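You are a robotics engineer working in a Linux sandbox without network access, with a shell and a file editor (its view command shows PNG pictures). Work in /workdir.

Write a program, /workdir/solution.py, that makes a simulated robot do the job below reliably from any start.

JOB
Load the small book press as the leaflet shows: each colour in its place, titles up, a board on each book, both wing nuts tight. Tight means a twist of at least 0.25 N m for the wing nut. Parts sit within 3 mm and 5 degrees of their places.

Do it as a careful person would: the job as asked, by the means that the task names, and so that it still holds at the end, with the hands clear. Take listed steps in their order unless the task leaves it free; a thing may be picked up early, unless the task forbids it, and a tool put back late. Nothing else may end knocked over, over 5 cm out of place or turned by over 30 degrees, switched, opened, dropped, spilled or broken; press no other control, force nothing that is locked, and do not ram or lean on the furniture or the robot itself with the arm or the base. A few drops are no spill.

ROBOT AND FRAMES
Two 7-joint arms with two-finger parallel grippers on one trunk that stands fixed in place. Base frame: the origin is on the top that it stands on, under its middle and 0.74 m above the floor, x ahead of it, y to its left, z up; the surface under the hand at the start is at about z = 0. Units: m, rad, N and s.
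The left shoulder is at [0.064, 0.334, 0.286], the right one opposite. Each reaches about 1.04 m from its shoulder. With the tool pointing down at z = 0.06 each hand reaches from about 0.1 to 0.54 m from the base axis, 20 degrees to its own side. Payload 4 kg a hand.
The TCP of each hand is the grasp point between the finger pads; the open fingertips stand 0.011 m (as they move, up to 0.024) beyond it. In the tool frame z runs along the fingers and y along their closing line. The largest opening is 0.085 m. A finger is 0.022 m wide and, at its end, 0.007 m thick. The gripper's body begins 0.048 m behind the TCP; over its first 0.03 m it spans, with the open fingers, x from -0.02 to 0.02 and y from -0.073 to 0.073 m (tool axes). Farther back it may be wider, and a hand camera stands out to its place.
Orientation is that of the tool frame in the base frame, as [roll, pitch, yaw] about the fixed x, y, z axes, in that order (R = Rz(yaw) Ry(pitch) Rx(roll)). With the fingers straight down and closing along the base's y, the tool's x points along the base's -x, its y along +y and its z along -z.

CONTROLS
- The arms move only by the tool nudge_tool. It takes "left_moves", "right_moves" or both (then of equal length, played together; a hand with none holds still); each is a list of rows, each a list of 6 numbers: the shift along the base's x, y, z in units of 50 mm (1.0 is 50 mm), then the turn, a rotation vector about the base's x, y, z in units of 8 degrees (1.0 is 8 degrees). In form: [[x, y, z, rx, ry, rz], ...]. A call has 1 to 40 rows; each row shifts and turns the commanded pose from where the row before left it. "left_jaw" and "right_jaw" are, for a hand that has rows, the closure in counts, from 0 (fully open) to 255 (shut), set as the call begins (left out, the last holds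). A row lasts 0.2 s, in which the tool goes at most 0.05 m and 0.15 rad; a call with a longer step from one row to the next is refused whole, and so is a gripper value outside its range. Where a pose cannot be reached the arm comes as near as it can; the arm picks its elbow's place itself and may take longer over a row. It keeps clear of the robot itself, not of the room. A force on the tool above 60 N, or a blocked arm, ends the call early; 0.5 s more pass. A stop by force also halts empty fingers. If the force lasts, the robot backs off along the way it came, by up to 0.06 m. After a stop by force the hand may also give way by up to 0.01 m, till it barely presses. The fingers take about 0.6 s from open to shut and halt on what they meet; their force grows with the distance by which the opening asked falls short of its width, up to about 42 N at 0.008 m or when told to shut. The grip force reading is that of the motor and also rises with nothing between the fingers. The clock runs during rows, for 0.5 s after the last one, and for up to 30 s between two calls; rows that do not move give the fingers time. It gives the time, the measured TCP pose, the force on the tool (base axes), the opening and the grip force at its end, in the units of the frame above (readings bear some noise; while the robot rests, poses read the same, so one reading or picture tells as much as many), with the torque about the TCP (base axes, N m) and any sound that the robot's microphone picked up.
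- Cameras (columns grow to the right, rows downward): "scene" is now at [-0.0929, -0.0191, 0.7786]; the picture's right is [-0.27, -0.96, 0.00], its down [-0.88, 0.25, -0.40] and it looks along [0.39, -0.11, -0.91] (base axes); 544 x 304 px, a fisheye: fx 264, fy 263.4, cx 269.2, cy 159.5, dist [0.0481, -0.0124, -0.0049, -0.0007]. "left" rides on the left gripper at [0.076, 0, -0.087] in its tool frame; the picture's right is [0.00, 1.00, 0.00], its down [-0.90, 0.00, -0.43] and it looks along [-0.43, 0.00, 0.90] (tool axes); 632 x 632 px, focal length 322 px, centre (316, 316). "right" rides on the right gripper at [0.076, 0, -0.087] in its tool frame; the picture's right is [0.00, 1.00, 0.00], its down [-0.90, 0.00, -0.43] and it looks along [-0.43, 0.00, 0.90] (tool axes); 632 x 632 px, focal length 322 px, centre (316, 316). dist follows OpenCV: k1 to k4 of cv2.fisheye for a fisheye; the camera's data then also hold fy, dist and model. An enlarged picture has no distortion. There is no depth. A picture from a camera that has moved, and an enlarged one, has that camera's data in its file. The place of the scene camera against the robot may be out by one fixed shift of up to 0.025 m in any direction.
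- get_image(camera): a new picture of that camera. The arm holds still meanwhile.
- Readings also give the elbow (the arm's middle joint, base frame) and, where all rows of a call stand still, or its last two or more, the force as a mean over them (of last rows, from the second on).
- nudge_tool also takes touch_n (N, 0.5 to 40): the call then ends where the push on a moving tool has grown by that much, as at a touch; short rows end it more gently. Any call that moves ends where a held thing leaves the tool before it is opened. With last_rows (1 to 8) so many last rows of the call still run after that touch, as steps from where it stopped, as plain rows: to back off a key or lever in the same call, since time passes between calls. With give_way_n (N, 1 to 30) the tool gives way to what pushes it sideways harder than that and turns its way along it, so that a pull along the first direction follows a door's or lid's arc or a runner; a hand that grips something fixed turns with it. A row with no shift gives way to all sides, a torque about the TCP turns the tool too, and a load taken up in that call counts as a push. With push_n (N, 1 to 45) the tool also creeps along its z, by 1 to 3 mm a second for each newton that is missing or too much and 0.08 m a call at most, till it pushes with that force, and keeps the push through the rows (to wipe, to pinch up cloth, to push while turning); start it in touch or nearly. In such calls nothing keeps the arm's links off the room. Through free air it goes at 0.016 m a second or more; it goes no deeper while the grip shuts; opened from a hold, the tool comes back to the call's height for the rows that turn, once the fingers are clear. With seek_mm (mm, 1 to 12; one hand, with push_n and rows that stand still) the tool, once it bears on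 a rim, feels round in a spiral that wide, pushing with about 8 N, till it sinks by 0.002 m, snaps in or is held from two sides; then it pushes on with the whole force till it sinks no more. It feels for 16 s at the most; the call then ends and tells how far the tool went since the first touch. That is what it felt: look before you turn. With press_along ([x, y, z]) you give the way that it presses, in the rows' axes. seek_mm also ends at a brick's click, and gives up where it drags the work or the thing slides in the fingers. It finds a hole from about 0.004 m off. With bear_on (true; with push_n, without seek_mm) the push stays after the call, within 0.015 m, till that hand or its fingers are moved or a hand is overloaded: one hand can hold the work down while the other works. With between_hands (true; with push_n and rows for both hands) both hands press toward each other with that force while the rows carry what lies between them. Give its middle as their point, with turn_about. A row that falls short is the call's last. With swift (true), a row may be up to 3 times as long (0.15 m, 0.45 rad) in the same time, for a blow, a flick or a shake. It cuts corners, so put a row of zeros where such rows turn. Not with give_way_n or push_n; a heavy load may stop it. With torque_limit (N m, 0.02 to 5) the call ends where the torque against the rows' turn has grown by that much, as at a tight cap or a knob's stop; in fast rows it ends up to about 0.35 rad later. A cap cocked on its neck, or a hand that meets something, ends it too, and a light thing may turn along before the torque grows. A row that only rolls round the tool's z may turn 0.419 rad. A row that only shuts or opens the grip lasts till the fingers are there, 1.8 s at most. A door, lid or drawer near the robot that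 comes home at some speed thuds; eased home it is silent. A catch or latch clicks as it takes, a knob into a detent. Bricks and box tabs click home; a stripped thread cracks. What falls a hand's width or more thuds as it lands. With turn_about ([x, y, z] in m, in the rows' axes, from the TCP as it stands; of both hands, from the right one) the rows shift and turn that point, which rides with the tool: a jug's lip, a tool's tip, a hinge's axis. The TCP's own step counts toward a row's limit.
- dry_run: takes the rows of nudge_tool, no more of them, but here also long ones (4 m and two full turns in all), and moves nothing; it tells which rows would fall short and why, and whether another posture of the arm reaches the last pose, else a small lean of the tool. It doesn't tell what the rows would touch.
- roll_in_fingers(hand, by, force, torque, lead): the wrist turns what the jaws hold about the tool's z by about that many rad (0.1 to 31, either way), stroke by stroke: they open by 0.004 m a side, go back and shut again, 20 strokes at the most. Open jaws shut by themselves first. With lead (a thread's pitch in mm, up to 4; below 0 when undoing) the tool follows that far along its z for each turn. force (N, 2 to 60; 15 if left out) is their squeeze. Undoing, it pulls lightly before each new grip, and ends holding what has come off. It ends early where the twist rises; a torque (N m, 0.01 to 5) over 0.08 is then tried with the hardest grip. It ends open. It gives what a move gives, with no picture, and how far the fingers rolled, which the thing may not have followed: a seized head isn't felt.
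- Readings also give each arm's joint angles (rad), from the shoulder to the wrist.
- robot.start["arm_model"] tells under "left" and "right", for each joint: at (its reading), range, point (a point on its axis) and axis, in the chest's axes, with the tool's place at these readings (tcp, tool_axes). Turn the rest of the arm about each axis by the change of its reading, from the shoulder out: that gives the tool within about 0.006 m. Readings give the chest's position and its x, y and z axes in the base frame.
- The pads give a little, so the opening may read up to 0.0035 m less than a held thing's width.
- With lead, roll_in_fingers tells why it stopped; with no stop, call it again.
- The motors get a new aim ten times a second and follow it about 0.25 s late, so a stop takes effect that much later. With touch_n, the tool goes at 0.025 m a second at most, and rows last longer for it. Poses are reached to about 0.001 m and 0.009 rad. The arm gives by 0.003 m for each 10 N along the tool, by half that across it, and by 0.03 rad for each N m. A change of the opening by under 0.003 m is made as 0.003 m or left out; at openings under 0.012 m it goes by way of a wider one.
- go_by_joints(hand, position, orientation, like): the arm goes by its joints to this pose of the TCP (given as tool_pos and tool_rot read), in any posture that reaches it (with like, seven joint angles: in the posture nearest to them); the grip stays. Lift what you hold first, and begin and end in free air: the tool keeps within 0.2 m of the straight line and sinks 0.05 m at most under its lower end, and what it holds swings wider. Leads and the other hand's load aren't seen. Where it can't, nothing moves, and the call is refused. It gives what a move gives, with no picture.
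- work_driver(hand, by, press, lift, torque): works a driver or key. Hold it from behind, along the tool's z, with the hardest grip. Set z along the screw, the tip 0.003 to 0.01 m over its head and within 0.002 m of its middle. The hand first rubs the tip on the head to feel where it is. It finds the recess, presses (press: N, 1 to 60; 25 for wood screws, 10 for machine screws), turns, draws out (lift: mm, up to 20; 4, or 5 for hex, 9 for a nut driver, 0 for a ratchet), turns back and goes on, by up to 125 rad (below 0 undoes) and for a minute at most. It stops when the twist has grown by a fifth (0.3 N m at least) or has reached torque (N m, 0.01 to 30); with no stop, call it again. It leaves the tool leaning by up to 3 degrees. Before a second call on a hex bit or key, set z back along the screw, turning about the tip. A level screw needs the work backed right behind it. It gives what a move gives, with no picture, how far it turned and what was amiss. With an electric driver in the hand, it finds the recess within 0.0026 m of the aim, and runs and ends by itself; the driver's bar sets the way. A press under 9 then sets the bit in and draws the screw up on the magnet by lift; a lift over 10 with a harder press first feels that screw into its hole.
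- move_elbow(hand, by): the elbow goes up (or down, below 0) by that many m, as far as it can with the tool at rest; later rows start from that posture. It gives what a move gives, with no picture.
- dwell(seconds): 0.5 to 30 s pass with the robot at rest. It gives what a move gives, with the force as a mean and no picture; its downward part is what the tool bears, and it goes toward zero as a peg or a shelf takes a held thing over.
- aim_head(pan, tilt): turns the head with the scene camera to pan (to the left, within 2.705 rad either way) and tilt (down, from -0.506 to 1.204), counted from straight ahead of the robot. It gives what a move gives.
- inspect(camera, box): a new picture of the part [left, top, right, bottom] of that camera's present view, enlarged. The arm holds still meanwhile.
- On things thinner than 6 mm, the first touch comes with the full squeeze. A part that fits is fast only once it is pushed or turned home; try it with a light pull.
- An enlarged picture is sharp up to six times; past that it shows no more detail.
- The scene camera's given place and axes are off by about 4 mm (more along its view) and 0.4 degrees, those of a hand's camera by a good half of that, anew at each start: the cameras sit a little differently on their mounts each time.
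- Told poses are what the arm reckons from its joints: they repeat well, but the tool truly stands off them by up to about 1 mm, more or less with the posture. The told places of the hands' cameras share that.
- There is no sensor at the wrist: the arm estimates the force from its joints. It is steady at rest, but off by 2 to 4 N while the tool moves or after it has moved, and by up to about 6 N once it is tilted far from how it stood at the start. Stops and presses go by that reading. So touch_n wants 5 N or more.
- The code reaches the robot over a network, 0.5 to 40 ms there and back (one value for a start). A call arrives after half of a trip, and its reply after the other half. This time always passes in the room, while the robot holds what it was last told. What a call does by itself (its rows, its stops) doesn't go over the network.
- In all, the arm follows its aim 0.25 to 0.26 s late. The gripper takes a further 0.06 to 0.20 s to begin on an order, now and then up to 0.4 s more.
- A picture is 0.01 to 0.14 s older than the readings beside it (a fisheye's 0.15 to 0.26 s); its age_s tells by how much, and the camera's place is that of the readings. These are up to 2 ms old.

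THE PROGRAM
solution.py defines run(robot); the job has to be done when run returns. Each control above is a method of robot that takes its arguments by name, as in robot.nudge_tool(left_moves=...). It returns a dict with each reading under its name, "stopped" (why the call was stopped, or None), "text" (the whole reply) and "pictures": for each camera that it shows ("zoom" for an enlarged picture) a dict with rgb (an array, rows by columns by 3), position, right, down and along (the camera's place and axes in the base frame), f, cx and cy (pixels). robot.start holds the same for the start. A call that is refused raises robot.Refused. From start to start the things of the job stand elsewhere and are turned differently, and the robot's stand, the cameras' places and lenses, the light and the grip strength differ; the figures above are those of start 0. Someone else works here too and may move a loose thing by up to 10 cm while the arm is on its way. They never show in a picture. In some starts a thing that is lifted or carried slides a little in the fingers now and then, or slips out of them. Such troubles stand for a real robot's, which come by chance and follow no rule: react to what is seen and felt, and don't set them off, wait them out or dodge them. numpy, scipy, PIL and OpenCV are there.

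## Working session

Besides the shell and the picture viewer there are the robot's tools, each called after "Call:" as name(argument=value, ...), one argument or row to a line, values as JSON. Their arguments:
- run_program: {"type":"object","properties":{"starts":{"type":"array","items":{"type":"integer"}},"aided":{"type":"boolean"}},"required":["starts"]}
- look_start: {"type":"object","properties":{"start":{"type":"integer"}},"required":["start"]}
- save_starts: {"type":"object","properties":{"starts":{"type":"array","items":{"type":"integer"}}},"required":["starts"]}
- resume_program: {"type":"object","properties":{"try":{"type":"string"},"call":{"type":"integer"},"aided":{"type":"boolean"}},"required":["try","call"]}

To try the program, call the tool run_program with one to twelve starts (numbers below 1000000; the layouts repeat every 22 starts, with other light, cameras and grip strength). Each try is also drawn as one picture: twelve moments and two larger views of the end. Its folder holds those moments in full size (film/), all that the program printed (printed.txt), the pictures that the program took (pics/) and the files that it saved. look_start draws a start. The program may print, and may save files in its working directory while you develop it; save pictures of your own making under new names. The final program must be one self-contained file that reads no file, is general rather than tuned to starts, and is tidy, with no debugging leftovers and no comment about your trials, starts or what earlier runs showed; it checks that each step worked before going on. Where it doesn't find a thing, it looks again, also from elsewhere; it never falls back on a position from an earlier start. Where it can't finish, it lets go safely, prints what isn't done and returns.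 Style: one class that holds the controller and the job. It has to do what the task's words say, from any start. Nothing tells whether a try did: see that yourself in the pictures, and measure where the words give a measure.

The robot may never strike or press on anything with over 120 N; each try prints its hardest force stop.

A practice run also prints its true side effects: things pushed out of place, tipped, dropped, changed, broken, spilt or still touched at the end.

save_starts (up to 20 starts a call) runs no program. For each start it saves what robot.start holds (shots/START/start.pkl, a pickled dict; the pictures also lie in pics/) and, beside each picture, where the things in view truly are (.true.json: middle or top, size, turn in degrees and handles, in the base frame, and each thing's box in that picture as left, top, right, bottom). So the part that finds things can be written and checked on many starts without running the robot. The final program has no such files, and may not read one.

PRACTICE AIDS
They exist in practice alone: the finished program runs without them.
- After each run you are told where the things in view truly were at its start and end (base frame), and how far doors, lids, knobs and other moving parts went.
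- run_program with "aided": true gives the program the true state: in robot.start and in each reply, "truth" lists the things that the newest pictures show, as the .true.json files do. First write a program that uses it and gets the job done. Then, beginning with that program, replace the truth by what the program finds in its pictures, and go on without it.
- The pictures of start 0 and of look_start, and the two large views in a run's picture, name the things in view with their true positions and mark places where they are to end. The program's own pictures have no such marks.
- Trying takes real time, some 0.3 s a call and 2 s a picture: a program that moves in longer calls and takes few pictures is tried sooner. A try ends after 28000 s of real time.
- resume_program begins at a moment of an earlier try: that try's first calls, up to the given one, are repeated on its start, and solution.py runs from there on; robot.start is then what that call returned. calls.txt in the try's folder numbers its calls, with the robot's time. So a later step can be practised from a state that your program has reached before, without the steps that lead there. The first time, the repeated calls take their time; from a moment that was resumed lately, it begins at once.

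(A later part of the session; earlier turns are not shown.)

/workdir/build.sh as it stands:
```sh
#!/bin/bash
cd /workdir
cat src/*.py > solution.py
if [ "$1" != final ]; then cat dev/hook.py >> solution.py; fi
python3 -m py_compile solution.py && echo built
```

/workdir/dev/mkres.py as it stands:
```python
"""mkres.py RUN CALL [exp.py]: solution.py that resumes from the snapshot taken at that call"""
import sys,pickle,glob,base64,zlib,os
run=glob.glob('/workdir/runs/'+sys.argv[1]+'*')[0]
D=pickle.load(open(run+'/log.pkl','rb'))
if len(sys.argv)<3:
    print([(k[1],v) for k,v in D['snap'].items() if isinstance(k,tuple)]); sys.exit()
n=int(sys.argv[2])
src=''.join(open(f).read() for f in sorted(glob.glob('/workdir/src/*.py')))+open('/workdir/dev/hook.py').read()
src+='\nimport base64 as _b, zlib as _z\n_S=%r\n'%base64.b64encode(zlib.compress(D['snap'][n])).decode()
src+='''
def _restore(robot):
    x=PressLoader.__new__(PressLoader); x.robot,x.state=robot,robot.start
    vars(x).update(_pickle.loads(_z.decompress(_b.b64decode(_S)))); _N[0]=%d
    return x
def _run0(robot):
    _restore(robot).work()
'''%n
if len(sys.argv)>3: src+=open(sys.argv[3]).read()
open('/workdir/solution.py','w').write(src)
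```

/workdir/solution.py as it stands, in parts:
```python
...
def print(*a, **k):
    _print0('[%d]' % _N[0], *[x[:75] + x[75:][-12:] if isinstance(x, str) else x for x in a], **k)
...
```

Call:
run_program(
  starts=[226],
)

```text
start 226: the program ran to its end; ended at 1301 s after 676 calls; force stops 0; side effects: none; picture: runs/092_start226/film.png
truly, at the start (base frame, m): small book press middle [0.363, -0.11, 0.066], turned 59.0 degrees; miniature book middle [0.37, 0.17, 0.011], turned -88.0 degrees; pressing board middle [0.255, -0.332, 0.009], turned -88.0 degrees; miniature book middle [0.272, 0.252, 0.011], turned -93.0 degrees; pressing board middle [0.262, -0.414, 0.009], turned -85.0 degrees; miniature book middle [0.272, 0.088, 0.011], turned -89.0 degrees; pressing board middle [0.268, -0.495, 0.009], turned -83.0 degrees; miniature book middle [0.37, 0.088, 0.011], turned -88.0 degrees; pressing board middle [0.353, -0.324, 0.009], turned -88.0 degrees; miniature book middle [0.272, 0.17, 0.011], turned -93.0 degrees; pressing board middle [0.359, -0.406, 0.009], turned -85.0 degrees; miniature book middle [0.37, 0.252, 0.011], turned -89.0 degrees; pressing board middle [0.366, -0.488, 0.009], turned -83.0 degrees; press beam middle [0.442, -0.4, 0.013], turned -86.0 degrees; steel collar middle [0.45, 0.195, 0.009], turned -90.0 degrees; steel collar middle [0.45, 0.145, 0.009], turned -90.0 degrees
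truly, at the end (base frame, m): small book press middle [0.363, -0.11, 0.066], turned 59.0 degrees; miniature book middle [0.342, -0.146, 0.029], turned 59.0 degrees; pressing board middle [0.385, -0.074, 0.04], turned -121.0 degrees; miniature book middle [0.383, -0.075, 0.029], turned 59.0 degrees; pressing board middle [0.385, -0.074, 0.086], turned -120.0 degrees; miniature book middle [0.342, -0.146, 0.052], turned 59.0 degrees; pressing board middle [0.342, -0.146, 0.086], turned -121.0 degrees; miniature book middle [0.384, -0.074, 0.052], turned 59.0 degrees; pressing board middle [0.342, -0.146, 0.04], turned -121.0 degrees; miniature book middle [0.341, -0.146, 0.075], turned 59.0 degrees; pressing board middle [0.342, -0.147, 0.063], turned -121.0 degrees; miniature book middle [0.384, -0.074, 0.075], turned 60.0 degrees; pressing board middle [0.385, -0.075, 0.063], turned -121.0 degrees; press beam middle [0.363, -0.111, 0.099], turned 59.0 degrees; steel collar middle [0.415, -0.023, 0.113], turned -91.0 degrees; steel collar middle [0.312, -0.198, 0.113], turned -121.0 degrees
[44] survey 5s 17 least merit 0.70
[676] The press is loaded and both wing nuts are tight.
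blu -1.1,0.7/0.1/0.98 | pur -1.4,-0.2/0.2/1.00 | boa -0.7,-3.7/0.5/1.00 | boa -1.0,-3.8/0.6/0.93 | sw0.09 | bea -1.6,-0.5/0.2/0.92 | g3.0@137 | g2.6@145 | g1.1@23 | g-0.2@84 | T0.46 | g-0.4@126 | T0.49 | boa -0.6,-0.2/0.1/0.99 | boa -0.1,-0.4/0.2/1.00 least confirms []
calls 676 cpu 74
```

```bash
cd /workdir && cut -c1-260 runs/092_start226/printed.txt; python3 dev/mkres.py 092 | cut -c1-1200; sed -n 46,58p runs/091_start226/calls.txt; sed -n 46,58p runs/092_start226/calls.txt
```

```text
[44] survey 5s 17 least merit 0.70
[676] The press is loaded and both wing nuts are tight.
blu -1.1,0.7/0.1/0.98 | pur -1.4,-0.2/0.2/1.00 | boa -0.7,-3.7/0.5/1.00 | boa -1.0,-3.8/0.6/0.93 | sw0.09 | bea -1.6,-0.5/0.2/0.92 | g3.0@137 | g2.6@145 | g1.1@23 | g-0.2@84 | T0.46 | g-0.4@126 | T0.49 | boa -0.6,-0.2/0.1/0.99 | boa -0.1,-0.4/0.2/1.00 least co
calls 676 cpu 74
[(44, 'load'), (64, 'load'), (86, 'load'), (110, 'load'), (130, 'load'), (151, 'load'), (173, 'load'), (196, 'load'), (218, 'load'), (242, 'load'), (262, 'load'), (283, 'load'), (311, 'load'), (332, 'load'), (369, 'load'), (392, 'load'), (413, 'load'), (477, 'load'), (536, 'close')]
46 77.9 s nudge_tool
47 78.8 s nudge_tool
48 83.4 s nudge_tool
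49 83.4 s inspect
50 84.4 s nudge_tool
51 88.7 s nudge_tool
52 88.8 s inspect
53 90.2 s nudge_tool
54 91.9 s nudge_tool
55 93.5 s nudge_tool
56 94.4 s nudge_tool
57 96.7 s nudge_tool
58 96.7 s inspect
46 78.4 s nudge_tool
47 79.3 s nudge_tool
48 83.8 s nudge_tool
49 83.9 s inspect
50 84.9 s nudge_tool
51 89.2 s nudge_tool
52 89.3 s inspect
53 90.7 s nudge_tool
54 97.2 s nudge_tool
55 97.2 s get_image
56 101.5 s nudge_tool
57 107.9 s nudge_tool
58 107.9 s inspect
```

View /workdir/runs/092_start226/film.png

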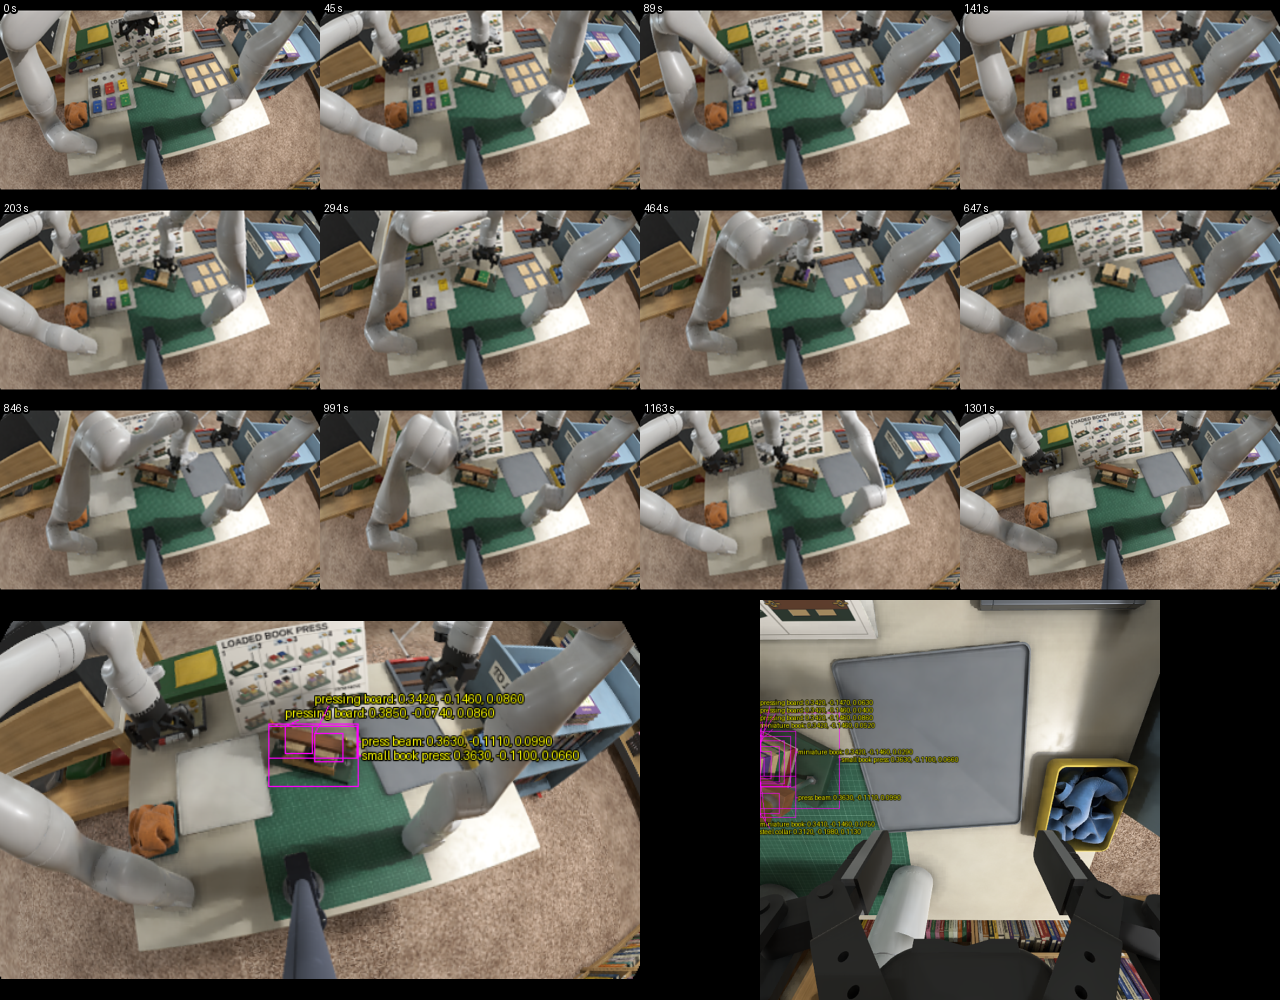

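```bash
cd /workdir && cp -r src old/src_untested_make_way && cp old/src_final_f/*.py src/ && ./build.sh final && md5sum solution.py old/final_f.py runs/091_start227/solution.py && python3 -c "import solution; print(callable(solution.run))" && tail -5 solution.py
```

```text
built
b5dc63446a7efe559c3ebab4fef1d948  solution.py
b5dc63446a7efe559c3ebab4fef1d948  old/final_f.py
b5dc63446a7efe559c3ebab4fef1d948  runs/091_start227/solution.py
True
            print("Not done: " + "".join(f"load the {name}, " for name, _ in self.todo) + "tighten the wing nuts.")


def run(robot):
    PressLoader(robot).run()
```

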